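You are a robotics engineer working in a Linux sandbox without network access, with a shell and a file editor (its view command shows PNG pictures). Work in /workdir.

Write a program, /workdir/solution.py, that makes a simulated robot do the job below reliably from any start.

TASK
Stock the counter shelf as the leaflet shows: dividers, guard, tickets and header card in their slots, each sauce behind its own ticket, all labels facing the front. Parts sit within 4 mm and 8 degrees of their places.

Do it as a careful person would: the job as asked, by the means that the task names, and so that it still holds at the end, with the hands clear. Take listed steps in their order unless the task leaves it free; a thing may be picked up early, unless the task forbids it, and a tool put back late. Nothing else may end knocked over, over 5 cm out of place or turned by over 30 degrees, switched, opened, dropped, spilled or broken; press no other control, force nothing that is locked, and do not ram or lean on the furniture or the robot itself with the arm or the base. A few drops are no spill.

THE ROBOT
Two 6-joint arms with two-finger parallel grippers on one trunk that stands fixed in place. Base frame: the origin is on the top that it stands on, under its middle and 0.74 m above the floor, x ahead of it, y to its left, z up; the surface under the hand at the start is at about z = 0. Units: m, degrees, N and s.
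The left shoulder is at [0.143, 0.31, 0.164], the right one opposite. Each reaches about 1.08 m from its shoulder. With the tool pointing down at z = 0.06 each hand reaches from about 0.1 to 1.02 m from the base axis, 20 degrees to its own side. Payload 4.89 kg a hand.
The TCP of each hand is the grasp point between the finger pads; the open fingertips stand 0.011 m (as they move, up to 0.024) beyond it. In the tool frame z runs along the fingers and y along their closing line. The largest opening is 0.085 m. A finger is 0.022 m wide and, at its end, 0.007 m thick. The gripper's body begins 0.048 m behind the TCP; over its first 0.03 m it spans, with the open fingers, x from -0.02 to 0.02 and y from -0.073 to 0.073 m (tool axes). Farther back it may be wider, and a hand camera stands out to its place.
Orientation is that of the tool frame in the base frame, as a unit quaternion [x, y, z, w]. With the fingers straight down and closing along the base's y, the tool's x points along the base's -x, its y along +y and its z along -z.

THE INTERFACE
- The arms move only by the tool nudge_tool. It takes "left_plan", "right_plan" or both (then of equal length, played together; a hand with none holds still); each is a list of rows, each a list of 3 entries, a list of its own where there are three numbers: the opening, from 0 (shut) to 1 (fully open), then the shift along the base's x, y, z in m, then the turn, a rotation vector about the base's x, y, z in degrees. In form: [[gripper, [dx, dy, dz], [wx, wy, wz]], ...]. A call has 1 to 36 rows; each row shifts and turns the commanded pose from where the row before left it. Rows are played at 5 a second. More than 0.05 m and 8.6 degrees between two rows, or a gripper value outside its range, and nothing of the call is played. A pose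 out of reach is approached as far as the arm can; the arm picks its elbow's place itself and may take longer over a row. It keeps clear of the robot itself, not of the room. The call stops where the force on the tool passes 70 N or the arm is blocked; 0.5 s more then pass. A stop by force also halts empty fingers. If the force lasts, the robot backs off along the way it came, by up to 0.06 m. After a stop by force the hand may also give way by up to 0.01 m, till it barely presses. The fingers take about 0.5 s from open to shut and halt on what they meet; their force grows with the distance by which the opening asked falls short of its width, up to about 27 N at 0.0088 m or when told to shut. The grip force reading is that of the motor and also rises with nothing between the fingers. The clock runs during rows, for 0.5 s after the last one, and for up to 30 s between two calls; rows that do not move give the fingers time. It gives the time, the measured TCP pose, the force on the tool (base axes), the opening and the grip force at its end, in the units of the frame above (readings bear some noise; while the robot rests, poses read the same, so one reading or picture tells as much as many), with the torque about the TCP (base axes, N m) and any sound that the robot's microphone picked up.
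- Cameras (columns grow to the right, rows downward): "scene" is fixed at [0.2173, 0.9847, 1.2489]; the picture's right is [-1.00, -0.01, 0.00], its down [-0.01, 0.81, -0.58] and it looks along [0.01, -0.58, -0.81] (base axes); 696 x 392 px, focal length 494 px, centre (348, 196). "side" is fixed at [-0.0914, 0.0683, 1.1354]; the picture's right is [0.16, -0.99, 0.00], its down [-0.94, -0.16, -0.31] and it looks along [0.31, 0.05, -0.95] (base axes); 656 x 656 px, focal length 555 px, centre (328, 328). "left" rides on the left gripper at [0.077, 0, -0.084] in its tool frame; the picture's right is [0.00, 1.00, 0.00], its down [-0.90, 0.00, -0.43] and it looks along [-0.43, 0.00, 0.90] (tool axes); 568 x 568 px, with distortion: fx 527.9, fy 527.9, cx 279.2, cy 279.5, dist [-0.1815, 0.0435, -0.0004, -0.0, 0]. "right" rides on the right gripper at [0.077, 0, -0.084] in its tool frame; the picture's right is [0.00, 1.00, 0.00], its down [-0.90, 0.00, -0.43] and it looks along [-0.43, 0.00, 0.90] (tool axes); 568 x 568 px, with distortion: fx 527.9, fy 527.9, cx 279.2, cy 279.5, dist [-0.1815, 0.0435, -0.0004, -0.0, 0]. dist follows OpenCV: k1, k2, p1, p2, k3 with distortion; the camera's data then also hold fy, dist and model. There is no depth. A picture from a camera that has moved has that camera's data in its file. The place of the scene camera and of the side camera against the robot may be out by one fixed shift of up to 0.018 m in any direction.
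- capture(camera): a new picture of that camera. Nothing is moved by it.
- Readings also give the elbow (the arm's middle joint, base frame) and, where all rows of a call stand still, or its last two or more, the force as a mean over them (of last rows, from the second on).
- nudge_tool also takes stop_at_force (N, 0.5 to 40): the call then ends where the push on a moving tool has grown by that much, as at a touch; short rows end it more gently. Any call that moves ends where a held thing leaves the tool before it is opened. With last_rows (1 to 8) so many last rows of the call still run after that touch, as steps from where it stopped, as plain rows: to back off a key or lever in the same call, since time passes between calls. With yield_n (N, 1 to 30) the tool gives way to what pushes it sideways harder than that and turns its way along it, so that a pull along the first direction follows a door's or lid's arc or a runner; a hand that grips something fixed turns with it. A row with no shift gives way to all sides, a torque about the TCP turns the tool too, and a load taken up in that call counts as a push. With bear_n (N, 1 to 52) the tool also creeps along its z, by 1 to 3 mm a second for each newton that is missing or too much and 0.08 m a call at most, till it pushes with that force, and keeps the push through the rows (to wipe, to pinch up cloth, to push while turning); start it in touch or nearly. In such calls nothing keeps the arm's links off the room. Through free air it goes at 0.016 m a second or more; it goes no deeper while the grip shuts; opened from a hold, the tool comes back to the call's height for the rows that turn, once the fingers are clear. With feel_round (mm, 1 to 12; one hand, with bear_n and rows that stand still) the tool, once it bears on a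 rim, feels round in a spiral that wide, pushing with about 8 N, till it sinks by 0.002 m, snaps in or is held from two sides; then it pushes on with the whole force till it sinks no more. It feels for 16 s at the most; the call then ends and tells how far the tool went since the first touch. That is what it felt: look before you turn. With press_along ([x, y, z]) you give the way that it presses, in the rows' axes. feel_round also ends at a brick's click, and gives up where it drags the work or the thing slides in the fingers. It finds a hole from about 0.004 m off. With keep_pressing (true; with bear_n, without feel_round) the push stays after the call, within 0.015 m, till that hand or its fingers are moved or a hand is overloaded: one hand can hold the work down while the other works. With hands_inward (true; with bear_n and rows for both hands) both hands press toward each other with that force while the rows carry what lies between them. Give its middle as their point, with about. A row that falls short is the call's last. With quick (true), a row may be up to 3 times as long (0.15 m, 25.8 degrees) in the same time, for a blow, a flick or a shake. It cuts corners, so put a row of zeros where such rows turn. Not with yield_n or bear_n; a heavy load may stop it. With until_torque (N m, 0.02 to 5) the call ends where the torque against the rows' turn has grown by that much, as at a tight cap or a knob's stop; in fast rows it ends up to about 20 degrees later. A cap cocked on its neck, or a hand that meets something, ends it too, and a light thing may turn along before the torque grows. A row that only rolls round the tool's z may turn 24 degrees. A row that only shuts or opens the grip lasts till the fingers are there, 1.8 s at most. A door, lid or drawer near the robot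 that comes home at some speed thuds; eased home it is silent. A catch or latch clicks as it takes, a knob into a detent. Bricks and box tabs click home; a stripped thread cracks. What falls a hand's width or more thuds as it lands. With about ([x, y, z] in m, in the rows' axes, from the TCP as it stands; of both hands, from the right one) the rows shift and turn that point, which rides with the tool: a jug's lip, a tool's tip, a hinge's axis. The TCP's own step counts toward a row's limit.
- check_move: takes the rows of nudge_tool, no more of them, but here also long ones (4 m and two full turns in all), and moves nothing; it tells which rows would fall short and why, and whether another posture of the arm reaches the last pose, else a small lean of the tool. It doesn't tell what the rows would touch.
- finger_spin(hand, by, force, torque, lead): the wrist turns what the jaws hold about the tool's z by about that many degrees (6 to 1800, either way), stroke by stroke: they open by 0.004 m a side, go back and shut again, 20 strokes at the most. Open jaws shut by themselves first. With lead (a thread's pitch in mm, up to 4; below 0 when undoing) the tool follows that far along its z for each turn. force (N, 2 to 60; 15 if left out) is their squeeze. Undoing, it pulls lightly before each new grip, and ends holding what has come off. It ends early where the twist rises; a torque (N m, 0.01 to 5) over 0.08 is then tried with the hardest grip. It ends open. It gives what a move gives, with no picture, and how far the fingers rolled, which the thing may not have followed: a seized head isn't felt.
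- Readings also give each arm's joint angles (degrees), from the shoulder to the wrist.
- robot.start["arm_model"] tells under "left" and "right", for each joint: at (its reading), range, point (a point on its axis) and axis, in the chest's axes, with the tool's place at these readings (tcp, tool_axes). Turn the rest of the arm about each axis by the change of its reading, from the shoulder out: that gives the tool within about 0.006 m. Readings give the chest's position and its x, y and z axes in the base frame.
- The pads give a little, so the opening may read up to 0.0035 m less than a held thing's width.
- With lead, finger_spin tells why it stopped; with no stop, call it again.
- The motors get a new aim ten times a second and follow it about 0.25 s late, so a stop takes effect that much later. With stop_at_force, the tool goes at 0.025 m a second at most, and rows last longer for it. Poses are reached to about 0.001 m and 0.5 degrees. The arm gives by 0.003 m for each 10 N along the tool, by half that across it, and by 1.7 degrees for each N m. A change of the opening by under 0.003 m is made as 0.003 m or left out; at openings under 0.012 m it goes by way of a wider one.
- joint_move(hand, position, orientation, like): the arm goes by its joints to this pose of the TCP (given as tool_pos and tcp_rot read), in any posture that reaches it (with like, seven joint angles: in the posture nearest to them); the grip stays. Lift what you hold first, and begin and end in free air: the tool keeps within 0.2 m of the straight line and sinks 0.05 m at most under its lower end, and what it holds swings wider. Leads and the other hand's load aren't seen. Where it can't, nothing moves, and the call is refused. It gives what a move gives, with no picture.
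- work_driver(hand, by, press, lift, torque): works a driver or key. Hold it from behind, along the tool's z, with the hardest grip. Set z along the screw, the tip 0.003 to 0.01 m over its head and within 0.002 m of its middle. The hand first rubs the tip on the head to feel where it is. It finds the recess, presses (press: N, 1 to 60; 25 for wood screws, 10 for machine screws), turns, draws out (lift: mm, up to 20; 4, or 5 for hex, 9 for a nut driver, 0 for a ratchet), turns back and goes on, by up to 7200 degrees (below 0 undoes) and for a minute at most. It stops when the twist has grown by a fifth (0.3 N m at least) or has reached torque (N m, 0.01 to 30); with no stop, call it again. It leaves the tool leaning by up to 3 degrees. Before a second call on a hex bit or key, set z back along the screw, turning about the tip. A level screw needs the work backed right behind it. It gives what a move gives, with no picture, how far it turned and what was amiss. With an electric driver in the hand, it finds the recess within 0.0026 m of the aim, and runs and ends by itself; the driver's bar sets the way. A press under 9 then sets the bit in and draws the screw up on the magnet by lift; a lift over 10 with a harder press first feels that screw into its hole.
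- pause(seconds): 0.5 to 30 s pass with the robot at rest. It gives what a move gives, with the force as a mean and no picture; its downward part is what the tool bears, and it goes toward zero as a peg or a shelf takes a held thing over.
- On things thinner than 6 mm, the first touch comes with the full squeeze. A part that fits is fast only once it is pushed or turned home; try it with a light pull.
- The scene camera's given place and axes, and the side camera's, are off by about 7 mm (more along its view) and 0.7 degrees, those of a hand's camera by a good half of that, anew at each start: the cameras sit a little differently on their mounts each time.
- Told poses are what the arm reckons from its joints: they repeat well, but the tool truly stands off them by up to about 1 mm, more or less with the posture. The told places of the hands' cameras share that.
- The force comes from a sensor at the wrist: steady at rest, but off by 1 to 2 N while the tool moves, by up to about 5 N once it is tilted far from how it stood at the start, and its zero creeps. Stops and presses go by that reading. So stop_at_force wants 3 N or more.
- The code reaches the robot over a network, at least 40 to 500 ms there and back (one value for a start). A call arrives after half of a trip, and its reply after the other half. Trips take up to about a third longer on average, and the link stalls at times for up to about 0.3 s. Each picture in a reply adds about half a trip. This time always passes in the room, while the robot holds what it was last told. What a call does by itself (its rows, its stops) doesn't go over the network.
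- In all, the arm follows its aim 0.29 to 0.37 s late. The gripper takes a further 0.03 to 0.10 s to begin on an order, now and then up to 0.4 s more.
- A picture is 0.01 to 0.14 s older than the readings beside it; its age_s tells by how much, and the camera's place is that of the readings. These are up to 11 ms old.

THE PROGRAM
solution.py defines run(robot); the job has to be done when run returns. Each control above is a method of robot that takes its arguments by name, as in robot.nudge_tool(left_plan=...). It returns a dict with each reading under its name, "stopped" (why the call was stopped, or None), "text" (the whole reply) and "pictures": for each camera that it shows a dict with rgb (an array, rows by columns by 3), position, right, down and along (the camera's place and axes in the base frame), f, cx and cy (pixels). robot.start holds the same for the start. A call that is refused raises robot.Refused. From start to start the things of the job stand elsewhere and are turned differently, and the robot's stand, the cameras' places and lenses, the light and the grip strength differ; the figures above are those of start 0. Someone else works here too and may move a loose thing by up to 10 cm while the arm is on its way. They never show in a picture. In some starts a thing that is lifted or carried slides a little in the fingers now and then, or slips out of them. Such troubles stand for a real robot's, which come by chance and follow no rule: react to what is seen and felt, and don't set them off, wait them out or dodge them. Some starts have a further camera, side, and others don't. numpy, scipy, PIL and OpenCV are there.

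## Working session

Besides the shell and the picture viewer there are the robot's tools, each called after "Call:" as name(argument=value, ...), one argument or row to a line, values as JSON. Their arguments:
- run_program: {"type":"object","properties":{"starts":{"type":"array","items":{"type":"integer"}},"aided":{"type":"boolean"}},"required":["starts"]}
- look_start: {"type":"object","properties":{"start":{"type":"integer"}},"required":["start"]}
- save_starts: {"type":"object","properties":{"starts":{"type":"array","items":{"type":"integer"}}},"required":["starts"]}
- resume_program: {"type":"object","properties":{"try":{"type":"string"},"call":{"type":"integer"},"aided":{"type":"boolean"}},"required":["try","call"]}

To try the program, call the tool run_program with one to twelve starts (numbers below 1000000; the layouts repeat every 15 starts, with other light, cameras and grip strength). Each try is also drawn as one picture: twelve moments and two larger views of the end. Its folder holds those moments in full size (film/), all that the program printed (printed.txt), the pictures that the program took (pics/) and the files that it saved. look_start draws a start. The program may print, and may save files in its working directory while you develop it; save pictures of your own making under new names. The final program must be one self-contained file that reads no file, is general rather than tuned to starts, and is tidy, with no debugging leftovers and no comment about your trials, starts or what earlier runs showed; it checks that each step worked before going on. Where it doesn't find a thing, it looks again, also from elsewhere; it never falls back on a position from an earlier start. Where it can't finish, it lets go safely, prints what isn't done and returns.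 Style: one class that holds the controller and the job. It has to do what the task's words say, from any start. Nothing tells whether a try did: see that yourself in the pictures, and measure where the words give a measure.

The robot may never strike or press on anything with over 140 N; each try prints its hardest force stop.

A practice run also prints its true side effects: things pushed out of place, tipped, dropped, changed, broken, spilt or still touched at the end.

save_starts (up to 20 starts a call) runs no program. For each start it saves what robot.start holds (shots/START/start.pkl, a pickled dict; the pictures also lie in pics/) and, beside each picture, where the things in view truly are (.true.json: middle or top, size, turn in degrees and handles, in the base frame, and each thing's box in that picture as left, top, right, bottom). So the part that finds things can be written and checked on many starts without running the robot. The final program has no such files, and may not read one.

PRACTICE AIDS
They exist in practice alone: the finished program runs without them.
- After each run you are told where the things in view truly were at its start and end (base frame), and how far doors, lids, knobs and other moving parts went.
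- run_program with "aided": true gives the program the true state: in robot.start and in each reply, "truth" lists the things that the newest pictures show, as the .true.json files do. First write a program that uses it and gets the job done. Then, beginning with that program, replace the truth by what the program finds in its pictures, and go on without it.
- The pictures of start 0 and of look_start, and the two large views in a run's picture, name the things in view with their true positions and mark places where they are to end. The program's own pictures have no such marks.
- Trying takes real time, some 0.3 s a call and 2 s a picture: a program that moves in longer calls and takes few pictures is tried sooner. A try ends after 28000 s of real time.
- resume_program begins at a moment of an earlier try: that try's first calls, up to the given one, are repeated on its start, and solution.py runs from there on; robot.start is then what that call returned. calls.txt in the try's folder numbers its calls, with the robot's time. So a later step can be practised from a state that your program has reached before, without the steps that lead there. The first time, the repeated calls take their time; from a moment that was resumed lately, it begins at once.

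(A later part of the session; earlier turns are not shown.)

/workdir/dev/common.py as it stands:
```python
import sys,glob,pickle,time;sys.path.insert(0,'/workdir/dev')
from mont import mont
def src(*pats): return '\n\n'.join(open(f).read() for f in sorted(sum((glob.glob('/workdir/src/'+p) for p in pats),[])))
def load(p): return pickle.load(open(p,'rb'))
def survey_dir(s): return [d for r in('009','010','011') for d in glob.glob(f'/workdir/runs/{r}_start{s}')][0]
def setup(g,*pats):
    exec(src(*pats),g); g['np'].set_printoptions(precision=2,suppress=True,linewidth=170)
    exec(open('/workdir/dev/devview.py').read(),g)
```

```bash
cd /workdir; cat src/65_survey* src/70_carry* src/80_job* src/90_run*
```

```text
    # ---- taking stock of the counter

    def riders(self, fixture):
        return [thing for thing in self.things if stands_on(fixture, thing)]

    def move_with_riders(self, fixture, pose):
        move = pose @ invert(fixture.pose)
        for thing in self.riders(fixture) + [fixture]:
            thing.pose = move @ thing.pose

    def find_fixture(self, kind, views):
        parts, yaws, least = SOUGHT[kind]
        others = [fixture for fixture in self.fixture.values() if fixture.kind != kind]
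        scores = plan_scores(without(views, others), parts, yaws)
        for score, pose in plan_peaks(scores, yaws, 4, 60):
            thing = new_thing(kind, pose @ parts[0][1])
            if kind == 'shelf':
                for mount in self.mount.values():
                    mount[:] = 0
                (count, match), = fit(views, [thing], [], [4, 4, 0.3, 0, 0, 1], 12, calibrate=True)
            else:
                (count, match), = fit(views, [thing], others, [8, 8, 0, 0, 0, 2], 16)
            if score > 0.8 * scores.max() and count > 300 and match > least:
                return thing
        return None

    def find_jars(self, views, kind, count, middle, radius):
        """Up to so many upright jars of a kind within a radius of a point, at its level."""
        found = []
        for score, pose in jar_peaks(views, kind, count + 2, middle, radius):
            jar = new_thing(kind, pose)
            if middle[2] < 10:
                jar.pose[2, 3] = 4 * stands_on(self.fixture['tray'], jar)
            if score > 0.05 and all(distance_to(other, pose[:3, 3] + 20 * UP) > 12 for other in self.things if other.kind in JARS):
                found.append((score, self.refit(views, jar, [5, 5, 0, 0, 0, 0], 10), jar))
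        return [jar for score, match, jar in sorted(found, key=lambda one: -one[0] * one[1]) if match > 0.42][:count]

    def find_sauces(self, views):
        """Find anew the sauces that are not on the shelf yet, on the tray or near it. Tells whether all are there."""
        self.things = [thing for thing in self.things if thing.kind not in JARS or stands_on(self.shelf, thing)]
        views = without(views, [self.shelf, self.fixture['leaflet']])
        for kind in SAUCES:
            for radius in (150, 300):
                if self.missing(kind):
                    self.things += self.find_jars(views, kind, self.missing(kind), apply(self.fixture['tray'].pose, 4 * UP), radius)
        return not any(map(self.missing, SAUCES))

    def missing(self, name):
        return len(self.places[name]) - sum(thing.name == name for thing in self.things)

    def survey(self):
        """Find everything from high above. The shoulders keep still until it is known what stands round them."""
        def rise(lean, elbow):
            for hand in HANDS:
                now = self.posture(hand)
                self.follow(hand, [np.r_[[now], joint_line(now, np.r_[now[0], lean, elbow, lean + elbow, 90, now[5]])]])

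        def seek(what, finder):
            for lean, elbow, x in ((-4, 50, 400), (-20, 85, 200), (5, 45, 600), (None, None, None)):
                found = finder()
                if found:
                    return found
                require(x, f'cannot find the {what}')
                rise(lean, elbow)
                views.extend(self.glance(hand, np.array([x, y, 40])) for hand in HANDS for y in (-350, 0, 350))

        rise(*HIGH)
        views = [self.glance(hand, np.array([x, SIDE[hand] * y, 40])) for hand in HANDS
                 for x, y in ((290, 400), (290, 130), (290, -140), (290, -420), (560, -330))]
        for kind in FIXTURES:
            self.fixture[kind] = seek(kind, lambda: self.find_fixture(kind, views))
            self.things.append(self.fixture[kind])
        self.things += [new_thing(kind, self.fixture['rack'].pose @ pose) for kind, pose in SOUGHT['rack'][0][1:]]
        # Which ticket is which is a guess until each is held up and read.
        for ticket, sauce in zip(self.things[-len(SAUCES):], SAUCES):
            ticket.name = sauce + ' ticket'
        self.rack_home = self.fixture['rack'].pose
        seek('sauces', lambda: self.find_sauces(views))

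    def read_leaflet(self):
        """Learn from the leaflet's view from above which sauce belongs in which lane."""
        leaflet = self.fixture['leaflet']
        for distance, yaw, far_hand in ((260, 90, False), (340, 120, False), (340, 60, True)):
            views = self.look_round(leaflet, [135, 0, 75], distance, [yaw], 45, far_hand)
            self.refit(views, leaflet, [6, 1, 2, 0.5, 0, 1.5], 25)
            colours = [colour_at(views, leaflet, [(x + a, y, z + b) for x, y, z in lane for a, b in product((-4, 0, 4), repeat=2)],
                                 self.things) for lane in LEAFLET_LANES]
            lanes = all(colour is not None for colour in colours) and lane_order(colours)
            if lanes:
                self.places = places_for(lanes)
                return
        raise RuntimeError('cannot read the leaflet')

    def review(self, kind, yaws):
        """Close pictures from round the rack or the tray, by which it is found anew."""
        fixture = self.fixture[kind]
        for distance, far_hand in ((330, False), (480, False), (400, True), (330, False)):
            views = self.look_round(fixture, bounds_of(kind)[0] + 25 * UP, distance, yaws, 28, far_hand)
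            found = views and self.find_fixture(kind, views)
            if found:
                moved = np.linalg.norm((found.pose - fixture.pose)[:3, 3])
                self.move_with_riders(fixture, found.pose)
                if moved < 30:
                    return views
        raise RuntimeError(f'cannot find the {kind} again')

    def review_rack(self):
        """Measure the rack and the plates in it."""
        views, rack = self.review('rack', (-90, 0, 90, 180)), self.fixture['rack']
        plates = [thing for thing in self.riders(rack) if thing.kind in PLATES]
        return [plate for plate in plates if self.refit(views, plate, [3, 1, 0.3, 1, 0, 1]) < 0.5]

    def read_ticket(self, ticket, view):
        """Check that a ticket is the one that it was taken for; if not, it trades names with that one."""
        sauce = ticket_sauce(view, ticket, self.things)
        namesakes = [thing for thing in self.things if thing.name == f'{sauce} ticket' and not thing.done]
        require(namesakes, 'cannot read the ticket')
        ticket.name, namesakes[0].name = namesakes[0].name, ticket.name
        require(namesakes[0] is ticket, f'this is the {ticket.name}')

    def read_label(self, jar, views):
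        """Turn a jar, as it is known, to where its label shows. Gives how sure that is."""
        angle, lead = best_turn(sum(label_scores(view, jar, self.things) for view in views))
        jar.pose = jar.pose @ turn(z=angle)
        return lead

    def review_tray(self):
        """Find the sauces on the tray and which way their labels face."""
        views = self.review('tray', (-135, -45, 45, 135))
        if not self.find_sauces(views):
            views += self.look_round(self.fixture['tray'], 40 * UP, 480, (-90, 0, 90, 180))
            self.find_sauces(views)
        jars = [thing for thing in self.things if thing.kind in JARS and not stands_on(self.shelf, thing)]
        for jar in jars:
            self.refit(views, jar, [3, 3, 0, 0, 0, 0])
        if min([self.read_label(jar, views) for jar in jars], default=9) < 4:
            views += self.look_round(self.fixture['tray'], 40 * UP, 300, (-90, 0, 90, 180), 40)
            for jar in jars:
                self.read_label(jar, views)
    # ---- taking and placing one thing

    def holds(self, hand, thing):
        return abs(self.opening(hand) - size_of(thing.kind)[1]) < (1.2 if thing.kind in PLATES else 5)

    def grip_on(self, hand, thing, grasp):
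        """Come over a thing, check where it is, and shut the fingers on it."""
        self.park(OTHER[hand])
        self.rise(hand)
        self.set_grip(hand, opening_for(thing.kind))
        way = self.way_up(hand, thing.pose @ grasp, **self.setting(hand))
        require(self.travel(hand, skeleton(hand, way[:6][-1])[3]), f'no way to the {thing.name}')
        views, rack = [self.picture(hand)], self.fixture['rack']
        if thing is rack or stands_on(rack, thing):
            known = rack.pose
            require(self.refit(views, rack, [2, 2, 0, 0, 0, 0.5], 12) > 0.3, 'the rack is not where it was')
            seen, rack.pose = rack.pose, known
            self.move_with_riders(rack, seen)
        if thing is not rack:
            spread = [0.5, 1.5, 0.3, 1, 0, 1] if thing.kind in PLATES else [2.5, 2.5, 0.3, 0, 0, 0]
            require(self.refit(views, thing, spread, 12) > 0.35, f'the {thing.name} is not where it was')
        require(self.creep(hand, shift(z=40) @ thing.pose @ grasp, 8) and self.creep(hand, thing.pose @ grasp, 6),
                f'the fingers meet something at the {thing.name}')
        self.set_grip(hand, 0)

    def take(self, hand, thing, grasp):
        self.grip_on(hand, thing, grasp)
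        require(self.holds(hand, thing), f'the fingers miss the {thing.name}')
        thing.source = thing.pose, self.aim[hand]
        self.load[hand] = thing, squared(invert(thing.pose) @ self.tool(hand))
        require(self.creep(hand, shift(z=20) @ self.aim[hand], 15), f'the {thing.name} does not come free')

    def let_go(self, hand):
        thing, self.load[hand] = self.load[hand][0], None
        self.set_grip(hand, opening_for(thing.kind))

    def put_back(self, hand):
        """Stand the held thing where it was taken from; if no way leads there, on what is below it."""
        thing = self.load[hand][0]
        home, tool = thing.source
        above = self.travel(hand, shift(z=25) @ tool) and self.approach(hand, shift(z=14) @ tool)
        self.creep(hand, shift(z=-4) @ tool if above else shift(z=-thing.pose[2, 3]) @ self.aim[hand], 4, 2)
        self.let_go(hand)
        if above:
            thing.pose = home

    def sight(self, hand):
        """Measure how the held thing sits in the fingers: from above, and from the side with the other hand's camera."""
        thing, grasp = self.load[hand]
        own, side = self.shelf_picture(hand), self.shelf_picture(OTHER[hand])
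        if thing.kind in PLATES:
            thing.pose = own.tool @ shift(y=finger_offset(own)) @ invert(squared(grasp))
            match = self.refit([side], thing, [4, 0, 4, 0, 4, 0], 40, (grasp[0, 3], 0, size_of(thing.kind)[2]))
        else:
            thing.pose, pivot = own.tool @ invert(grasp), (0, 0, grasp[2, 3])
            self.refit([own], thing, [2, 2, 4, 0.2, 0.2, 0], 40, pivot)
            self.refit([own, side], thing, [1, 1, 1, 0.1, 0.1, 0], 12, pivot)
            if self.refit([side], thing, np.zeros(6), 0) < 0.4:
                self.refit([own, side], thing, [2, 2, 3, 4, 4, 0], 40, pivot)
            match = self.refit([side], thing, np.zeros(6), 0)
            self.read_label(thing, [own, side])
        require(match > 0.3, f'cannot make out the {thing.name}')
        if thing.kind == 'ticket':
            self.read_ticket(thing, side)
        self.load[hand] = thing, invert(thing.pose) @ self.tool(hand)

    def height(self, hand, goal):
        """How far the held thing is above a pose."""
        return (self.load[hand][0].pose - goal)[2, 3]

    def push_home(self, hand, goal):
        """Lower the held thing till it bears, more firmly once it is in its slot. Tells whether it is down."""
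        slot = SLOT.get(self.load[hand][0].kind, 0)
        for _ in range(4):
            height = self.height(hand, goal)
            free = self.creep(hand, shift(z=-6 - height) @ self.aim[hand], 3 if height > slot - 3 else 8, 1.5)
            if free or self.height(hand, goal) > height - 0.5 or self.height(hand, goal) < 1.5:
                break
        return not free and self.height(hand, goal) < 3.5

    def seat_plate(self, hand, goal):
        """Slot a plate in, feeling for the slot if it meets the rim; a divider is then slid to the back wall."""
        plate, grasp = self.load[hand]
        entry = goal @ shift(x=-3) if plate.kind == 'divider' else goal
        if not self.approach(hand, shift(z=RIM[plate.kind] + 3) @ entry @ grasp):
            return False
        for feel in (True, True, False):
            if self.push_home(hand, goal):
                if plate.kind == 'divider':
                    self.creep(hand, shift(*9 * goal[:3, 0] + 0.5 * UP) @ self.aim[hand], 5, 1)
                return True
            if not feel or self.height(hand, goal) > SLOT[plate.kind] + 4:
                return False
            self.play(hand, [self.aim[hand]], rest=1, bear_n=6, feel_round=3, press_along=[0, 0, -1])
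            self.aim[hand] = self.tool(hand)

    def seat_ticket(self, hand, goal):
        """Find the pocket by leaning the ticket on its back, which stands higher than the pane in front."""
        back, grasp = goal[:3, 1], self.load[hand][1]
        if not (self.approach(hand, goal @ shift(0, -1.2, RIM['ticket'] + 3) @ grasp)
                and self.creep(hand, shift(z=SLOT['ticket'] + 1.7 - self.height(hand, goal)) @ self.aim[hand], 3, 1)):
            return False
        self.creep(hand, shift(*3.2 * back) @ self.aim[hand], 3, 0.5)
        if not self.creep(hand, shift(z=-7) @ self.aim[hand], 4, 1):
            return False
        self.play(hand, [shift(*-dot(back, (self.load[hand][0].pose - goal)[:3, 3]) * back) @ self.aim[hand]])
        return self.push_home(hand, goal)

    def seat_jar(self, hand, goal):
        jar, grasp = self.load[hand]
        astray = wrap(yaw_of(jar.pose) - yaw_of(goal))
        goal = goal @ turn(z=astray) if abs(astray) > 15 else goal
        return (self.creep(hand, shift(z=RIM[jar.kind] + 10) @ goal @ grasp) and self.approach(hand, shift(z=14) @ goal @ grasp)
                and self.push_home(hand, goal))

    def check_place(self, thing, views):
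        """Measure a thing that stands on the shelf, and note whether it is as it should be. Tells whether it shows."""
        place = min((self.shelf.pose @ place for place in self.places[thing.name]),
                    key=lambda place: np.linalg.norm((place - thing.pose)[:3, 3]))
        if thing.kind in PLATES:
            thing.pose = place
            match = self.refit(views, thing, [2, 0.3, 2, 1, 1.5, 0.2], 15)
        else:
            thing.pose = stand(*thing.pose[:2, 3], yaw_of(thing.pose), place[2, 3])
            match, stood = self.refit(views, thing, [2, 2, 0, 0, 0, 0], 25), thing.pose
            if self.read_label(thing, views) < 3:
                thing.pose = stood
        move, spin = step_between(place, thing.pose)
        thing.done = match > 0.5 and np.linalg.norm(move) < 3.2 and np.linalg.norm(spin) < 6
        return match > 0.5

    def inspect(self, things):
        """Measure things on the shelf from its front. Tells whether they all show."""
        self.withdraw()
        views = self.look_round(self.shelf, [-20, 0, 70], 330, (50, 0, -50), 42)
        return all([self.check_place(thing, views) for thing in things])

    def deliver(self, plan):
        """Take a thing to its place while the other hand watches."""
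        thing, hand, goal, watcher = plan.thing, plan.hand, plan.goal, OTHER[plan.hand]
        hover = shift(z=RIM[thing.kind] + HOVER) @ (goal @ shift(x=-7) if thing.kind == 'divider' else goal)
        seat = self.seat_jar if thing.kind in JARS else self.seat_ticket if thing.kind == 'ticket' else self.seat_plate
        self.take(hand, thing, plan.grasp)
        require(self.travel(hand, hover @ self.load[hand][1]), f'no way with the {thing.name}')
        faces = [yaw_of(goal) + 90] + [yaw_of(goal) - 90] * (thing.kind in ('divider', 'guard', 'header'))
        require(self.face(watcher, thing.pose[:3, 3] + 15 * UP, 230 + 0.6 * size_of(thing.kind)[0], faces, 55, thing,
                          joints_for(hand, goal @ self.load[hand][1])), f'no view of the {thing.name}')
        for along in (0, 0.9, -0.9, 0, 1.8, -1.8, None):
            require(along is not None, f'the {thing.name} does not go into its place')
            self.sight(hand)
            if seat(hand, goal @ shift(x=along)):
                break
            self.creep(hand, shift(z=-self.height(hand, hover)) @ self.aim[hand], 15)
        self.let_go(hand)
        self.creep(hand, shift(z=RIM[thing.kind] + HOVER) @ self.aim[hand], 8)
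        shows = self.check_place(thing, [self.shelf_picture(eye) for eye in (watcher, hand)[:1 + (thing.kind in JARS)]])
        self.park(watcher)
        self.rise(hand)
        require(shows or self.inspect([thing]), f'the {thing.name} does not show in its place')
    # ---- the job

    def goals_for(self, thing):
        """The poses in which a thing may be put next: at the place where it stands, else at a free one."""
        def stands_at(other, pose):
            return np.linalg.norm((other.pose - pose)[:3, 3]) < 22

        places = [self.shelf.pose @ place for place in self.places[thing.name]]
        free = [pose for pose in places if not any(stands_at(other, pose) for other in self.things if other is not thing)]
        return [pose for pose in free if stands_at(thing, pose)] or (free[:1] if thing.kind in JARS else free)

    def next_plan(self, things):
        """A plan for the first of some things that has one. A jar may first be stood in its place turned another way."""
        for angle in (0, 60, -60, 120, -120):
            for thing in things:
                for goal in self.goals_for(thing) if thing.kind in JARS or angle == 0 else ():
                    plan = self.plan_carry(thing, goal @ turn(z=angle))
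                    if plan:
                        return plan
        return None

    def rack_moves(self):
        """Poses of the rack, the nearest first, that are clear of all else and not far from where it stood at first."""
        rack = self.fixture['rack']
        middle = bounds_of('rack')[0] * [1, 1, 0]
        outline = np.array([(x, y, 4) for x in np.linspace(-153, 153, 21) for y in np.linspace(-22, 217, 17)])
        feet = [(SHOULDER[hand][:2], FOOT - 10) for hand in HANDS] + [(np.zeros(2), 60)]
        others = [thing for thing in self.things if thing is not rack and not stands_on(rack, thing)]

        def room(pose):
            points = apply(pose, outline)
            return min([distance_to(thing, points).min() for thing in others]
                       + [np.linalg.norm(points[:, :2] - foot, axis=1).min() - radius for foot, radius in feet])

        least = min(room(rack.pose), 6)
        for way, angle, heading in product((12, 20, 28, 36), (0, 8, -8), range(0, 360, 30)):
            pose = shift(*apply(turn(z=heading), [way, 0, 0])) @ rack.pose @ shift(*middle) @ turn(z=angle) @ shift(*-middle)
            if room(pose) >= least and np.linalg.norm(apply(pose - self.rack_home, [middle, 0 * middle]), axis=1).max() < 42:
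                yield pose

    def slide_rack(self, plates):
        """Slide the rack a little, by the ribs of an emptied holder, to where a hand gets at these plates."""
        rack, (grasps, costs) = self.fixture['rack'], grasps_of('rack')
        start, best = rack.pose, None
        before = {hand: self.grasp_room(hand, rack, start, grasps) for hand in HANDS}
        usable = [{hand: grasps_of(plate.kind)[0][self.grasp_room(hand, plate, self.goals_for(plate)[0], grasps_of(plate.kind)[0]) > TIGHT]
                   for hand in HANDS} for plate in plates]
        for pose in list(self.rack_moves()):
            self.move_with_riders(rack, pose)
            rooms = [max(self.grasp_room(hand, plate, plate.pose, good[hand]).max(initial=0) for hand in HANDS)
                     for plate, good in zip(plates, usable)]
            gain = np.clip(np.array(rooms) - TIGHT, 0, 6) ** 0.5
            if gain.sum() > (best[0] + 0.1 if best else 0):
                for hand in HANDS:
                    room = np.minimum(before[hand], self.grasp_room(hand, rack, pose, grasps))
                    if room.max() > TIGHT:
                        best = gain.sum(), pose, hand, grasps[np.argmin(np.where(room > TIGHT, costs + 30 / room, np.inf))]
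            self.move_with_riders(rack, start)
        require(best, f'no hand gets at the {plates[0].name}')
        _, pose, hand, grasp = best
        self.grip_on(hand, rack, grasp)
        self.creep(hand, pose @ invert(start) @ self.aim[hand], 20, 2)
        self.move_with_riders(rack, self.tool(hand) @ invert(grasp) if self.opening(hand) > 8 else rack.pose)
        self.move_with_riders(rack, stand(*rack.pose[:2, 3], yaw_of(rack.pose)))
        self.set_grip(hand, opening_for('rack'))
        self.review_rack()

    def withdraw(self):
        """Put down whatever is held and bring both arms out of the way."""
        for hand in sorted(HANDS, key=lambda hand: -self.tool(hand)[2, 3] + 1000 * bool(self.load[hand])):
            if self.load[hand]:
                self.put_back(hand)
            if self.grip[hand] == 0:
                self.set_grip(hand, round(self.opening(hand)) + 12)
            self.rise(hand)
            self.park(hand)

    def recover(self, thing):
        """After a mishap with a thing, find out where it and its fellows are."""
        self.withdraw()
        if stands_on(self.shelf, thing) and self.inspect([thing]):
            return
        thing.pose = thing.source[0] if thing.source else thing.pose
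        if thing.kind in JARS:
            self.review_tray()
        else:
            lost = self.review_rack()
            require(not lost, f'cannot find the {thing.name}')

    def complete(self, names):
        """Put everything of these names in its place."""
        for _ in range(30):
            for name in names:
                require(not self.missing(name), f'cannot find the {name}')
            things = [thing for name in names for thing in self.things if thing.name == name and not thing.done]
            if not things:
                return
            hopeful = [thing for thing in things if sum(failed.thing.name == thing.name for failed in self.failures) < 6]
            plan = self.next_plan(hopeful)
            if plan:
                try:
                    self.deliver(plan)
                except RuntimeError as trouble:
                    print(f'Trying again: {trouble}.')
                    self.recover(plan.thing)
                self.failures += [plan] * (not plan.thing.done)
            else:
                plates = [thing for thing in hopeful if stands_on(self.fixture['rack'], thing)]
                require(plates, f'cannot get the {things[0].name} into its place')
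                self.slide_rack(plates)
        raise RuntimeError('too many mishaps')

    def work(self):
        try:
            self.survey()
            for hand in HANDS:
                self.calibrate(hand)
            self.read_leaflet()
            self.review_rack()
            for names in STEPS:
                if names[0] in JARS:
                    self.review_tray()
                self.complete(names)
            self.inspect([thing for thing in self.things if thing.done])
        except RuntimeError as trouble:
            print(f'Giving up: {trouble}.')
        self.withdraw()
        left = [name for name, places in self.places.items() if sum(t.name == name and t.done for t in self.things) < len(places)]
        print('Not done: ' + ', '.join(left) if left else 'The shelf is stocked.')
def run(robot):
    Stocker(robot).work()
```

```bash
cd /workdir; cat src/40_vision*; cat dev/hooks.py dev/mock.py dev/offline.py dev/lg.py
```

```text
# ---------------------------------------------------------------- finding things in pictures

PLAN_STEP = 2.5
PLAN_X = np.arange(-100, 750, PLAN_STEP)
PLAN_Y = np.arange(-850, 850, PLAN_STEP)
PROFILE_STEP = 0.5
# The share of a glossy top that keeps its colour under the lamps.
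GLARE = {'oyster': 0.6}


def eye_of(view):
    return view.camera @ twist(view.mount)


def to_pixels(view, local):
    """Pixels of points in the camera's frame; points that it can't see land far outside."""
    flat = local[..., :2] / np.maximum(local[..., 2:], 1.0)
    square = np.minimum(dot(flat, flat), 1.3)[..., None]
    pixels = flat * (1 + view.lens[0] * square + view.lens[1] * square ** 2) * view.focal + view.centre
    return np.clip(np.where(local[..., 2:] > 1, pixels, -1e4), -1e4, 1e4)


def project(view, points):
    return to_pixels(view, apply(invert(eye_of(view)), points))


def pick(image, pixels, mode=cv2.INTER_LINEAR):
    """The image's values at pixels (..., 2); zero outside."""
    flat = pixels.reshape(-1, 2).astype(np.float32)
    padded = np.pad(flat, ((0, -len(flat) % 512 + 512), (0, 0))).reshape(-1, 512, 2)
    values = cv2.remap(image, padded, None, mode).reshape(-1, *image.shape[2:])
    return values[:len(flat)].reshape(pixels.shape[:-1] + image.shape[2:])


def open_pixels(view, spheres):
    """Mask of the pixels that the robot, given as spheres in the base frame, leaves open."""
    mask = np.zeros(view.rgb.shape[:2], np.uint8)
    mask[3:-3, 3:-3] = 1
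    local = apply(invert(eye_of(view)), spheres[:, :3])
    rim = np.stack([np.cos(np.arange(14) * np.pi / 7), np.sin(np.arange(14) * np.pi / 7)], -1)
    for centre, radius in zip(local, spheres[:, 3]):
        if centre[2] > 1.2 * radius + 10:
            across = unit(np.cross(centre, [0.0, 1.0, 0.0]))
            outline = centre + radius * rim @ np.array([across, unit(np.cross(centre, across))])
            cv2.fillConvexPoly(mask, to_pixels(view, outline).astype(np.int32), 0)
    return mask


def covering(view, things):
    """Mask of the pixels that things cover."""
    mask = np.zeros(view.rgb.shape[:2], np.uint8)
    for thing in things:
        for low, high in boxes_of(thing.kind):
            pixels = project(view, apply(thing.pose, list(product(*zip(low, high)))))
            if np.abs(pixels).max() < 5000:
                cv2.fillConvexPoly(mask, cv2.convexHull(pixels.astype(np.int32)), 1)
    return mask


def without(views, things):
    """The views with these things blanked out."""
    return [SimpleNamespace(**{**vars(view), 'open': view.open & (1 - covering(view, things))}) for view in views]


def in_sight(view, points, others, grow=-0.2):
    """Which points of the base frame the view shows, with other things in the way."""
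    shown = pick(view.open, project(view, points), cv2.INTER_NEAREST) > 0
    eye = eye_of(view)[:3, 3]
    for other in others:
        back = invert(other.pose)
        shown[shown] = ~hides(other.kind, apply(back, points[shown]), apply(back, eye), grow)
    return shown


def edge_evidence(view, thing, others, reach, pivot):
    """Edge strength across each visible edge sample of a thing, and how the samples move in
    the picture with a twist of the thing about its pivot and with one of the camera."""
    seen = invert(eye_of(view)) @ thing.pose
    points, ways = edge_samples(thing.kind, invert(seen)[:3, 3])
    shown = in_sight(view, apply(thing.pose, points), [o for o in others if o is not thing])
    points, ways = points[shown], ways[shown] @ seen[:3, :3].T
    local = apply(seen, points)
    pixels = to_pixels(view, local)
    slopes = np.stack([(to_pixels(view, local + 0.01 * axis) - pixels) / 0.01 for axis in np.eye(3)], -1)
    along = unit(np.einsum('nij,nj->ni', slopes, ways))
    across = along[:, ::-1] * [-1, 1]
    pull = np.einsum('ni,nij->nj', across, slopes)
    own = pull @ seen[:3, :3]
    offsets = np.arange(-reach - 2, reach + 2.01, PROFILE_STEP)
    track = pixels[:, None] + offsets[:, None] * across[:, None]
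    colour = sum(pick(view.smooth, track + s * along[:, None]) for s in (-1.2, 0, 1.2)) / 3
    change = np.linalg.norm(colour[:, 2:] - colour[:, :-2], axis=2) * pick(view.open, track[:, 1:-1], cv2.INTER_NEAREST)
    level = cv2.blur(colour.mean(2)[:, 1:-1], (21, 1)) + 25 if len(points) else change
    return SimpleNamespace(
        view=view, thing=thing, offsets=offsets[1:-1], change=change, strength=change / (change + 0.09 * level),
        by_thing=np.c_[own, np.radians(np.cross(points - pivot, own))],
        by_mount=-np.c_[pull, np.radians(np.cross(local, pull))])


def vote(evidence, spread):
    """The twist, of about this spread, that lays most edge samples on edges."""
    moves = np.concatenate([e.by_thing for e in evidence])
    strength = np.concatenate([e.strength for e in evidence]).astype(np.float32)
    if len(moves) < 5:
        return np.zeros(6)
    few = np.arange(0, len(moves), len(moves) // 700 + 1)
    moves, strength = moves[few], strength[few]
    random = np.random.default_rng(0)
    trials = random.normal(size=(2500, 6))
    for blur, scatter in ((3.0, 0.25), (2.0, 0.12), (1.2, 0.05), (0.8, 0.02), (0.6, 0.0)):
        ridge = cv2.GaussianBlur(strength, (0, 1), blur / PROFILE_STEP) - 0.7 * cv2.GaussianBlur(strength, (0, 1), 12)
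        index = np.rint(((trials * spread) @ moves.T - evidence[0].offsets[0]) / PROFILE_STEP).astype(int)
        inside = (index >= 0) & (index < strength.shape[1])
        score = (ridge[np.arange(len(moves)), index * inside] * inside).mean(1) - 0.001 * dot(trials, trials)
        best = trials[np.argsort(-score)[:60]]
        trials = np.r_[best, np.repeat(best, 15, 0) + scatter * random.normal(size=(900, 6))]
    return best[0] * spread


def nearest_edges(evidence, expected, width):
    """Offset and weight of the likeliest edge for each sample."""
    change = evidence.change
    left, middle, right = change[:, :-2], change[:, 1:-1], change[:, 2:]
    peak = (middle >= left) & (middle > right)
    offsets = evidence.offsets[1:-1] + PROFILE_STEP * peak * (right - left) / np.maximum(4 * middle - 2 * (left + right), 1e-6)
    strength = evidence.strength[:, 1:-1] * peak
    best = (strength * np.exp(-0.5 * ((offsets - expected[:, None]) / width) ** 2)).argmax(1)
    rows = np.arange(len(best))
    return offsets[rows, best], np.clip(2.5 * strength[rows, best] - 0.4, 0, 1)


def fit(views, things, others, spread, reach=0, pivot=(0, 0, 0), calibrate=False):
    """Move things until their edges lie on those of the views. Each may twist by about spread
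    round its pivot, and is first sought within reach pixels; calibrate frees the cameras' mounts.
    Gives, for each thing, the number of edge samples in sight and the share of them that match."""
    spread, pivot = np.maximum(np.array(spread, float), 1e-4), np.array(pivot, float)
    mounts = list({id(v.mount): v.mount for v in views}.values()) if calibrate else []
    starts = [thing.pose @ shift(*pivot) for thing in things]
    sigma = np.concatenate([spread] * len(things) + [[3, 3, 3, 0.4, 0.4, 0.4]] * len(mounts))
    for width in ([0] if reach else []) + [2.0, 1.3, 1.0] + [1.0] * 2 * calibrate:
        blocks, result = [], []
        for k, thing in enumerate(things):
            evidence = [edge_evidence(v, thing, others, reach if width == 0 else 5, pivot) for v in views]
            guess = vote(evidence, spread) if width == 0 and not calibrate else np.zeros(6)
            count = matched = 0
            for e in evidence:
                if width == 0 and calibrate:
                    guess = vote([e], np.hypot(spread, [3, 3, 3, 0.2, 0.2, 0.4]))
                offsets, weight = nearest_edges(e, e.by_thing @ guess, width or 1.5)
                rows = np.zeros((len(offsets), len(sigma)))
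                rows[:, 6 * k:6 * k + 6] = e.by_thing
                for m, mount in enumerate(mounts, len(things)):
                    rows[:, 6 * m:6 * m + 6] = e.by_mount * (e.view.mount is mount)
                blocks.append((rows, offsets, weight, offsets - e.by_thing @ guess))
                count, matched = count + len(offsets), matched + (weight * (np.abs(offsets) < 1.2)).sum()
            result.append((count, matched / max(count, 1)))
        rows, offsets, weight, error = (np.concatenate(part) for part in zip(*blocks))
        state = np.concatenate([untwist(invert(s) @ t.pose @ shift(*pivot)) for s, t in zip(starts, things)] + mounts)
        for _ in range(8):
            trust = 0.5 * weight / (1 + (error / (0.5 * (width or 3))) ** 2) ** 2
            step = np.linalg.solve(rows.T @ (rows * trust[:, None]) + np.diag(sigma ** -2),
                                   rows.T @ (trust * offsets) - state / sigma ** 2)
            error = offsets - rows @ step
        for k, thing in enumerate(things):
            thing.pose = thing.pose @ shift(*pivot) @ twist(step[6 * k:6 * k + 6]) @ shift(*-pivot)
        for m, mount in enumerate(mounts, len(things)):
            mount += step[6 * m:6 * m + 6]
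    return result


def finger_offset(view):
    """How far to the side of the tool's middle the fingers stand, when they are nearly shut."""
    y, z = np.meshgrid(np.arange(-15, 15.01, 0.1), np.arange(-6, 21))
    strip = np.log(pick(view.smooth, project(view, apply(view.tool, np.stack([11 + 0 * y, y, z], -1)))).mean(2) + 10)
    slopes = np.tanh(np.diff(strip, axis=1) / 0.04) * np.exp(-0.5 * (y[:, 1:] / 6) ** 2)
    return 0.05 * np.argmin(sum(np.convolve(row, row) for row in slopes)) - 14.95


def plan_layer(views, height):
    """Mean colour and edge direction (as a doubled angle) that the views give for a level plane."""
    x, y = np.meshgrid(PLAN_X, PLAN_Y, indexing='ij')
    points = np.stack([x, y, np.full_like(x, height)], -1)
    total = np.zeros(x.shape + (6,), np.float32)
    for view in views:
        pixels = project(view, points).astype(np.float32)
        away = eye_of(view)[:3, 3] - points
        shown = cv2.erode(cv2.remap(view.open, pixels, None, cv2.INTER_NEAREST), np.ones((5, 5), np.uint8))
        weight = shown * (away[..., 2] ** 2 / dot(away, away)) ** 2
        colour = np.log(cv2.remap(view.smooth, pixels, None, cv2.INTER_LINEAR) / view.white + 0.05)
        dx, dy = cv2.Sobel(colour, -1, 0, 1) / 8, cv2.Sobel(colour, -1, 1, 0) / 8
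        scale = dot(dx, dx) + dot(dy, dy) + 0.012
        total += np.dstack([colour, (dot(dy, dy) - dot(dx, dx)) / scale, -2 * dot(dx, dy) / scale,
                            np.ones_like(x)]) * weight[..., None]
    return total[..., :3] / (total[..., 5:] + 1e-6), total[..., 3:5] / (total[..., 5:] + 0.1)


def level_edges(parts):
    """The nearly level edges that show from above, of (kind, pose) parts, grouped by height."""
    eye = np.array([0, 0, 3000.0])
    samples = []
    for kind, pose in parts:
        points, ways = edge_samples(kind, apply(invert(pose), eye))
        points, ways = apply(pose, points), ways @ pose[:3, :3].T
        samples.append(np.c_[points, np.arctan2(ways[:, 1], ways[:, 0])][np.abs(ways[:, 2]) < 0.55])
    samples = np.concatenate(samples)
    level = np.rint(samples[:, 2] / 14)
    return [samples[level == k] for k in np.unique(level) if (level == k).sum() > 0.03 * len(samples)]


def plan_scores(views, parts, yaws):
    """For each yaw, how well the level edges of the parts fit at each point of the plan."""
    groups = level_edges(parts)
    every = sum(map(len, groups)) // 220 + 1
    pad = 130
    scores = np.zeros((len(yaws), len(PLAN_X), len(PLAN_Y)), np.float32)
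    for group in groups:
        field = cv2.GaussianBlur(plan_layer(views, np.median(group[:, 2]))[1], (0, 0), 0.7)
        field = np.pad(np.moveaxis(field, 2, 0), ((0, 0), (pad, pad), (pad, pad)))
        for score, yaw in zip(scores, yaws):
            cells = np.rint(apply(turn(z=yaw), group[::every, :3]) / PLAN_STEP).astype(int) + pad
            for (i, j, _), angle in zip(cells, 2 * (group[::every, 3] + np.radians(yaw))):
                for channel, weight in zip(field, (np.cos(angle), np.sin(angle))):
                    cv2.scaleAdd(channel[i:i + len(PLAN_X), j:j + len(PLAN_Y)], float(weight), score, score)
    return scores / sum(len(group[::every]) for group in groups)


def plan_peaks(scores, yaws, count, apart):
    """The best few (score, pose) of a plan, at least so far apart."""
    best, peaks = scores.max(0), []
    for _ in range(count):
        i, j = np.unravel_index(best.argmax(), best.shape)
        peaks.append((float(best[i, j]), stand(PLAN_X[i], PLAN_Y[j], yaws[scores[:, i, j].argmax()])))
        cv2.circle(best, (int(j), int(i)), int(apart / PLAN_STEP), -1.0, -1)
    return peaks


def sauce_likeness(kind, colour):
    """How well colours (logarithms, against white) suit the top of a sauce, from 0 to 1."""
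    red, blue, light = colour[..., 0] - colour[..., 1], colour[..., 2] - colour[..., 1], colour.mean(-1)
    limits = {'peanut': [(light + 0.65) / 0.25, (0.2 - np.abs(red)) / 0.08],
              'sesame': [(-red - 0.1) / 0.15],
              'hot pot': [(red - 0.2) / 0.15, (red + 1.3 * blue) / 0.2, (light + 1.9) / 0.3],
              'oyster': [(-1.0 - light) / 0.3, (red + 0.15) / 0.1]}[kind]
    return np.clip(np.min(limits, axis=0), 0, 1)


def jar_peaks(views, kind, count, middle, radius):
    """The likeliest (score, pose) for an upright jar of a kind within a radius of a point and at its level."""
    height = 101 if kind == 'oyster' else size_of(kind)[2]
    colour, field = plan_layer(views, middle[2] + height)
    x, y = np.mgrid[-14:15, -14:15] * PLAN_STEP
    ring = np.exp(-0.5 * ((np.hypot(x, y) - 25.5) / 2.5) ** 2)
    disc = 1.0 * (np.hypot(x, y) < 21)
    angle = 2 * np.arctan2(y, x) + np.pi
    edge = sum(cv2.filter2D(field[..., k], -1, ring * wave(angle) / ring.sum()) for k, wave in enumerate((np.cos, np.sin)))
    inside = cv2.filter2D(sauce_likeness(kind, colour), -1, disc / disc.sum())
    near = np.hypot(PLAN_X[:, None] - middle[0], PLAN_Y - middle[1]) < radius
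    peaks = plan_peaks((edge * np.minimum(inside / GLARE.get(kind, 1), 1) ** 2 * near)[None], [0.0], count, 45)
    return [(score, shift(z=middle[2]) @ pose) for score, pose in peaks]
import pickle,traceback,time
np.set_printoptions(precision=2,suppress=True,linewidth=170)
LOG=open('log.txt','w')
def log(*a): print(*a,file=LOG,flush=True)
def xyw(T): return np.r_[T[:3,3],yaw_of(T)].round(1)
_pic=Stocker.picture;NP=[0];TR=[[]]
class Spy:
    def __init__(s,r): s.r=r;s.n=0
    def __getattr__(s,k):
        f=getattr(s.r,k)
        if k not in('capture','nudge_tool','check_move','pause','joint_move'): return f
        def g(**a):
            s.n+=1;o=f(**a)
            if k=='capture': TR[0]=o.get('truth') or []
            if k=='check_move' and 'short' in o['text']: log('  check',o['text'][:300])
            return o
        return g
def picture(self,hand):
    v=_pic(self,hand);v.n=NP[0];NP[0]+=1
    d={k:x for k,x in vars(v).items() if k!='smooth'};d.update(hand=hand,truth=TR[0],reply={k:x for k,x in self.reply.items() if k not in('pictures','arm_model')},things=[(t.kind,t.pose) for t in self.things],load=self.load[hand] and (self.load[hand][0].kind,self.load[hand][1]))
    d['open']=np.packbits(d['open']);d['rgb']=cv2.imencode('.png',d['rgb'])[1]
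    pickle.dump(d,open(f'v{v.n}.pkl','wb'));log('pic',v.n,hand,'t',self.reply['t'],'call',self.robot.n);return v
Stocker.picture=picture
_play=Stocker.play
def play(self,hand,poses,rest=2,**o):
    try: return _play(self,hand,poses,rest,**o)
    finally:
        m,w=step_between(poses[-1],self.tool(hand))
        log(f' play {hand[0]} n{len(poses)} t{self.reply["t"]:.0f}',poses[-1][:3,3].round(1),'err',m.round(1),w.round(2),'F',self.force(hand).round(1),'T',self.reply[hand+'_torque'],f'op {self.opening(hand):.1f}',o or '',(self.reply['stopped'] or '').replace('the force on the tool changed by as much as was asked','touch').split('; the commanded')[0],[l for l in self.reply['text'].split('\n') if 'sound' in l or 'short' in l or 'feel' in l or 'felt' in l] or '')
Stocker.play=play
def true_of(t):
    c=apply(t.pose,[0,0,size_of(t.kind)[2]/2]);L=[x for x in TR[0] if t.kind in x['name'] and ('ticket' in x['name'])==(t.kind=='ticket')]
    if not L: return ''
    x=min(L,key=lambda x:np.linalg.norm(1000*np.array(x['centre'])-c));return f"vs true {(c-1000*np.array(x['centre'])).round(1)} yaw {wrap(yaw_of(t.pose)-x['yaw']):.1f} tilt {x['tilt']}/{tilt_of(t.pose):.1f}"+(' '+x['name'] if t.kind=='ticket' else '')
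def brief(x):
    if isinstance(x,SimpleNamespace) and hasattr(x,'kind'): return x.name
    if isinstance(x,SimpleNamespace) and hasattr(x,'hand'): return f'{x.thing.name} {x.hand} tilt {180-tilt_of(x.grasp):.0f} at {x.grasp[:3,3].round()}'
    if isinstance(x,SimpleNamespace): return f'v{getattr(x,"n","")}'
    if isinstance(x,(list,tuple)): return '['+','.join(map(brief,x))+']'
    if isinstance(x,np.ndarray) and x.shape==(4,4): return str(xyw(x))
    if isinstance(x,(float,np.floating)): return f'{x:.2f}'
    return str(x)
def spy(name,before=False,after=None,args=slice(None)):
    f=getattr(Stocker,name)
    def g(self,*a,**k):
        if before: log('>',name,*map(brief,a),'t',self.reply['t'],'call',self.robot.n)
        try: r=f(self,*a,**k)
        except RuntimeError as e: log('!!',name,e);raise
        if after is not None: log('<',name,*map(brief,a[args]),'=',brief(r),after(self,*a))
        return r
    setattr(Stocker,name,g)
def state(t): return f'{xyw(t.pose)} '+(true_of(t) if t.kind not in FIXTURES else '')
def everything(kinds): return lambda S,*a:''.join(f'\n    {t.name} {state(t)}' for t in S.things if t.kind in kinds and not t.done)
for n in 'deliver recover slide_rack withdraw put_back read_leaflet'.split(): spy(n,True)
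spy('survey',True,everything(list(FIXTURES)+list(JARS)))
spy('calibrate',True,lambda S,h:f'{S.mount[h]} shelf {xyw(S.shelf.pose)}')
spy('read_leaflet',False,lambda S:list(S.places))
spy('review_rack',True,everything(['rack']+list(PLATES)));spy('inspect',True);spy('review_tray',True,everything(['tray']+list(JARS)))
spy('refit',False,lambda S,v,t,*a:state(t),slice(0,2));spy('read_label',False,lambda S,t,v:state(t))
spy('sight',False,lambda S,h:f'{state(S.load[h][0])} grasp {untwist(S.load[h][1]@DOWN).round(1)}')
spy('push_home',False,lambda S,h,g:f'height {S.height(h,g):.1f}',slice(0,0))
for n in('seat_plate','seat_ticket','seat_jar'): spy(n,True,lambda S,h,g:f'{untwist(invert(g)@S.load[h][0].pose).round(1)}',slice(0,0))
spy('check_place',False,lambda S,t,v:f'done {t.done} {min((untwist(invert(S.shelf.pose@g)@t.pose).round(1) for g in S.places[t.name]),key=np.linalg.norm)} {true_of(t)}',slice(0,1))
spy('face',False,lambda *a:'',slice(0,4))
_fo=finger_offset
def finger_offset(v):
    r=_fo(v);log('  finger',round(r,2));return r
_ts=ticket_sauce
def ticket_sauce(v,t,o):
    r=_ts(v,t,o);log('  reads',r);return r
def run(robot):
    try: Stocker(Spy(robot)).work()
    except Exception: traceback.print_exc(file=LOG);LOG.flush();print(traceback.format_exc()[-600:])
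# planning-only run of the whole job on a layout
import sys;sys.path.insert(0,'/workdir/dev')
from offline import *
class Fake:
    def check_move(s,**k):
        (n,r),=k.items();assert 1<=len(r)<=36;return {'text':'ok'}
class M(Stocker):
    worst=99;rowsn=0
    def play(s,hand,poses,rest=2,**o):
        s.rowsn+=len(poses)+rest+3
        for a,b in zip([s.aim[hand],*poses],poses):
            m,w=step_between(a,b);assert np.linalg.norm(m)<50 and np.linalg.norm(w)<8.6,(m,w)
        q=joints_for(hand,np.array(poses));assert np.isfinite(q).all()
        s.aim[hand]=poses[-1];put(s,hand,q[-1]);s.reply[hand+'_opening']=max(s.grip[hand],s.w.get(hand,0))/1000
        if s.load[hand]: s.load[hand][0].pose=poses[-1]@invert(s.load[hand][1])
        return True
    def grip_on(s,hand,t,g):
        s.w[hand]=0;Stocker.grip_on(s,hand,t,g);s.w[hand]=(12 if t.kind=='rack' else size_of(t.kind)[1]);s.reply[hand+'_opening']=s.w[hand]/1000
    def park(s,hand):
        try: Stocker.park(s,hand)
        except RuntimeError:
            st=s.setting(hand);up=s.way_up(hand,s.aim[hand],**st);b=s.last_way[hand]
            print('PARK',hand,s.joints(hand),s.joints(OTHER[hand]),'room up',s.room(hand,up,**st),'goal',s.room(hand,s.parking(hand)[None],**st),'back',s.room(hand,b,**st).round(),b[-1],b[0]);raise
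    def holds(s,h,t): return True
    def picture(s,hand): s.rowsn+=3;return SimpleNamespace(tool=s.tool(hand),camera=s.tool(hand)@CAMERA)
    def refit(s,*a): return 1
    def sight(s,hand):
        e=(s.tool(OTHER[hand])@CAMERA);t=s.load[hand][0];d=apply(invert(t.pose),e[:3,3]);s.o+=f'({np.linalg.norm(d):.0f},{np.degrees(np.arccos(unit(d)[2])):.0f},{np.degrees(np.arctan2(d[0],abs(d[1]))):.0f}) '
    def seat_plate(s,hand,goal): return s.creep(hand,goal@s.load[hand][1])
    seat_ticket=seat_jar=seat_plate
    def read_label(s,*a): return 9
    def shelf_picture(s,h): return s.picture(h)
    def find_fixture(s,k,v): return s.fixture[k]
    def review_tray(s): s.o+=f'tray{len(s.review("tray",(-135,-45,45,135)))} '
    def deliver(s,p): s.o+=f'{p.thing.name[:3]}:{p.hand[0]}{180-tilt_of(p.grasp):.0f}';Stocker.deliver(s,p)
    def slide_rack(s,p):
        a=s.fixture['rack'].pose;Stocker.slide_rack(s,p);s.o+=f'SLIDE{(xyw(s.fixture["rack"].pose)-xyw(a))[[0,1,3]]} '
for n in map(int,sys.argv[1:]):
    S,job=world(n);S.__class__=M;S.w={};S.o=f'{n}: ';S.robot=Fake();t0=time.time()
    for t,k in zip(job[5:9],SAUCES): t.name=k+' ticket'
    S.rack_home=S.fixture['rack'].pose
    try:
        for h in HANDS:
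            S.park(OTHER[h]);S.o+=str(sum(S.face(h,apply(S.shelf.pose,[-15,y,60]),d,[a],subject=S.shelf) for y,d,a in((0,340,135),(60,215,75),(0,300,0),(-60,215,-75),(0,340,-135))))
        S.o+=' L%d '%len(S.look_round(S.fixture['leaflet'],[135,0,75],260,[90],45));S.o+='R%d '%len(S.review('rack',(-90,0,90,180)))
        for names in STEPS:
            if names[0] in JARS: S.review_tray()
            S.complete(names)
        S.o+=f'I{[apply(invert(S.shelf.pose),v.camera[:3,3]).round().tolist() for v in S.withdraw() or S.look_round(S.shelf,[-20,0,70],330,(50,0,-50),42)]}';S.withdraw()
    except RuntimeError as e: S.o+=f'!!{e}'
    print(S.o.replace('. ',' '),round(time.time()-t0),'s cpu',S.rowsn//5,'s',flush=True)
import sys;sys.path.insert(0,'/workdir/dev')
from common import *
setup(globals(),'[0-4]*.py','[6-8]*.py')
_P=places_for(SAUCES);DIVIDER_PLACES=_P['divider'];GUARD_PLACE=_P['guard'][0];HEADER_PLACE=_P['header'][0];TICKET_PLACES=[_P[k+' ticket'][0] for k in SAUCES];JAR_PLACES=[_P[k] for k in SAUCES]
def world(s):
    w=load(f'/workdir/dev/w{s}.pkl');S=Stocker(SimpleNamespace(start=dict(w['last'])));F=w['fix']
    if s==10: F['leaflet']=stand(550,-480,-90)@LEAFLET_LEAN
    S.things=[new_thing(k,p) for k,p in F.items()];S.fixture={t.kind:t for t in S.things};H=F['shelf'];job=[]
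    pl=DIVIDER_PLACES+[GUARD_PLACE,HEADER_PLACE]+TICKET_PLACES
    for (k,x,y,a,_),p in zip(HOLDERS,pl):
        t=new_thing(k,F['rack']@stand(x,y,a,8));t.place=H@p;job.append(t)
    J=[]
    for t in w['truth']:
        for k in SAUCES:
            if k in t['name'] and 'small' in t['name']: J.append(new_thing(k,stand(*1000*np.array(t['centre'][:2]),t['yaw'],4)))
    cells=[apply(F['tray'],[x,y,4]) for x in(-78,0,78) for y in(-78,0,78)];free=[c for c in cells if min(np.linalg.norm(c-j.pose[:3,3]) for j in J)>30]
    oy=[j for j in J if j.kind=='oyster'][0];c=min(free,key=lambda c:apply(invert(F['tray']),c)[1]);J.append(new_thing('oyster',stand(c[0],c[1],77*s,4)))
    for n,k in list(enumerate(SAUCES))[::-1]:
        for j,p in zip([j for j in J if j.kind==k],JAR_PLACES[n]): j.place=H@p;job.append(j)
    S.things+=job
    return S,job
def put(S,h,q):
    T=skeleton(h,q)[3];S.reply[h+'_joint angles']=np.insert(q,2,0);S.reply[h+'_tool_pos']=T[:3,3]/1000;S.reply[h+'_tcp_rot']=Rotation.from_matrix(T[:3,:3]).as_quat()
def from_view(run,n):
    v=view_at(run,n);S=Stocker(SimpleNamespace(start=dict(v.reply)));S.things=v.things;S.fixture={t.kind:t for t in v.things if t.kind in FIXTURES};return S,v
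# lg.py run start regex_from nlines [exclude regex]
import sys,glob,re
a=sys.argv[1:];L=open(glob.glob(f'/workdir/runs/{a[0]}_start{a[1]}/log.txt')[0]).read().split('\n')
pat,_,k=a[2].partition('#');i=[i for i,l in enumerate(L) if re.search(pat,l)][int(k or 0)];n=0
for l in L[i:]:
    if len(a)>4 and re.search(a[4],l): continue
    l=re.sub(r'np\.float\d+\(([^)]*)\)',r'\1',l).replace("'stop_at_force'",'sf').replace('stopped in ','').replace(' hand','').replace('approached as far as the arm can','').replace('vs true','~').replace(' price ticket','').replace(' = None','')
    l=re.sub(r' T \[[^]]*\]','',l) if 'play' in l else l
    l=re.sub(r'(?<![\d.])-0\.(?!\d)','0',l);l=re.sub(r'(\d)\.(?!\d)',r'\1',l)
    print(re.sub(r' +',' ',l).replace('[ ','[').replace(' ]',']')[:230]);n+=1
    if n>=int(a[3]): break
```

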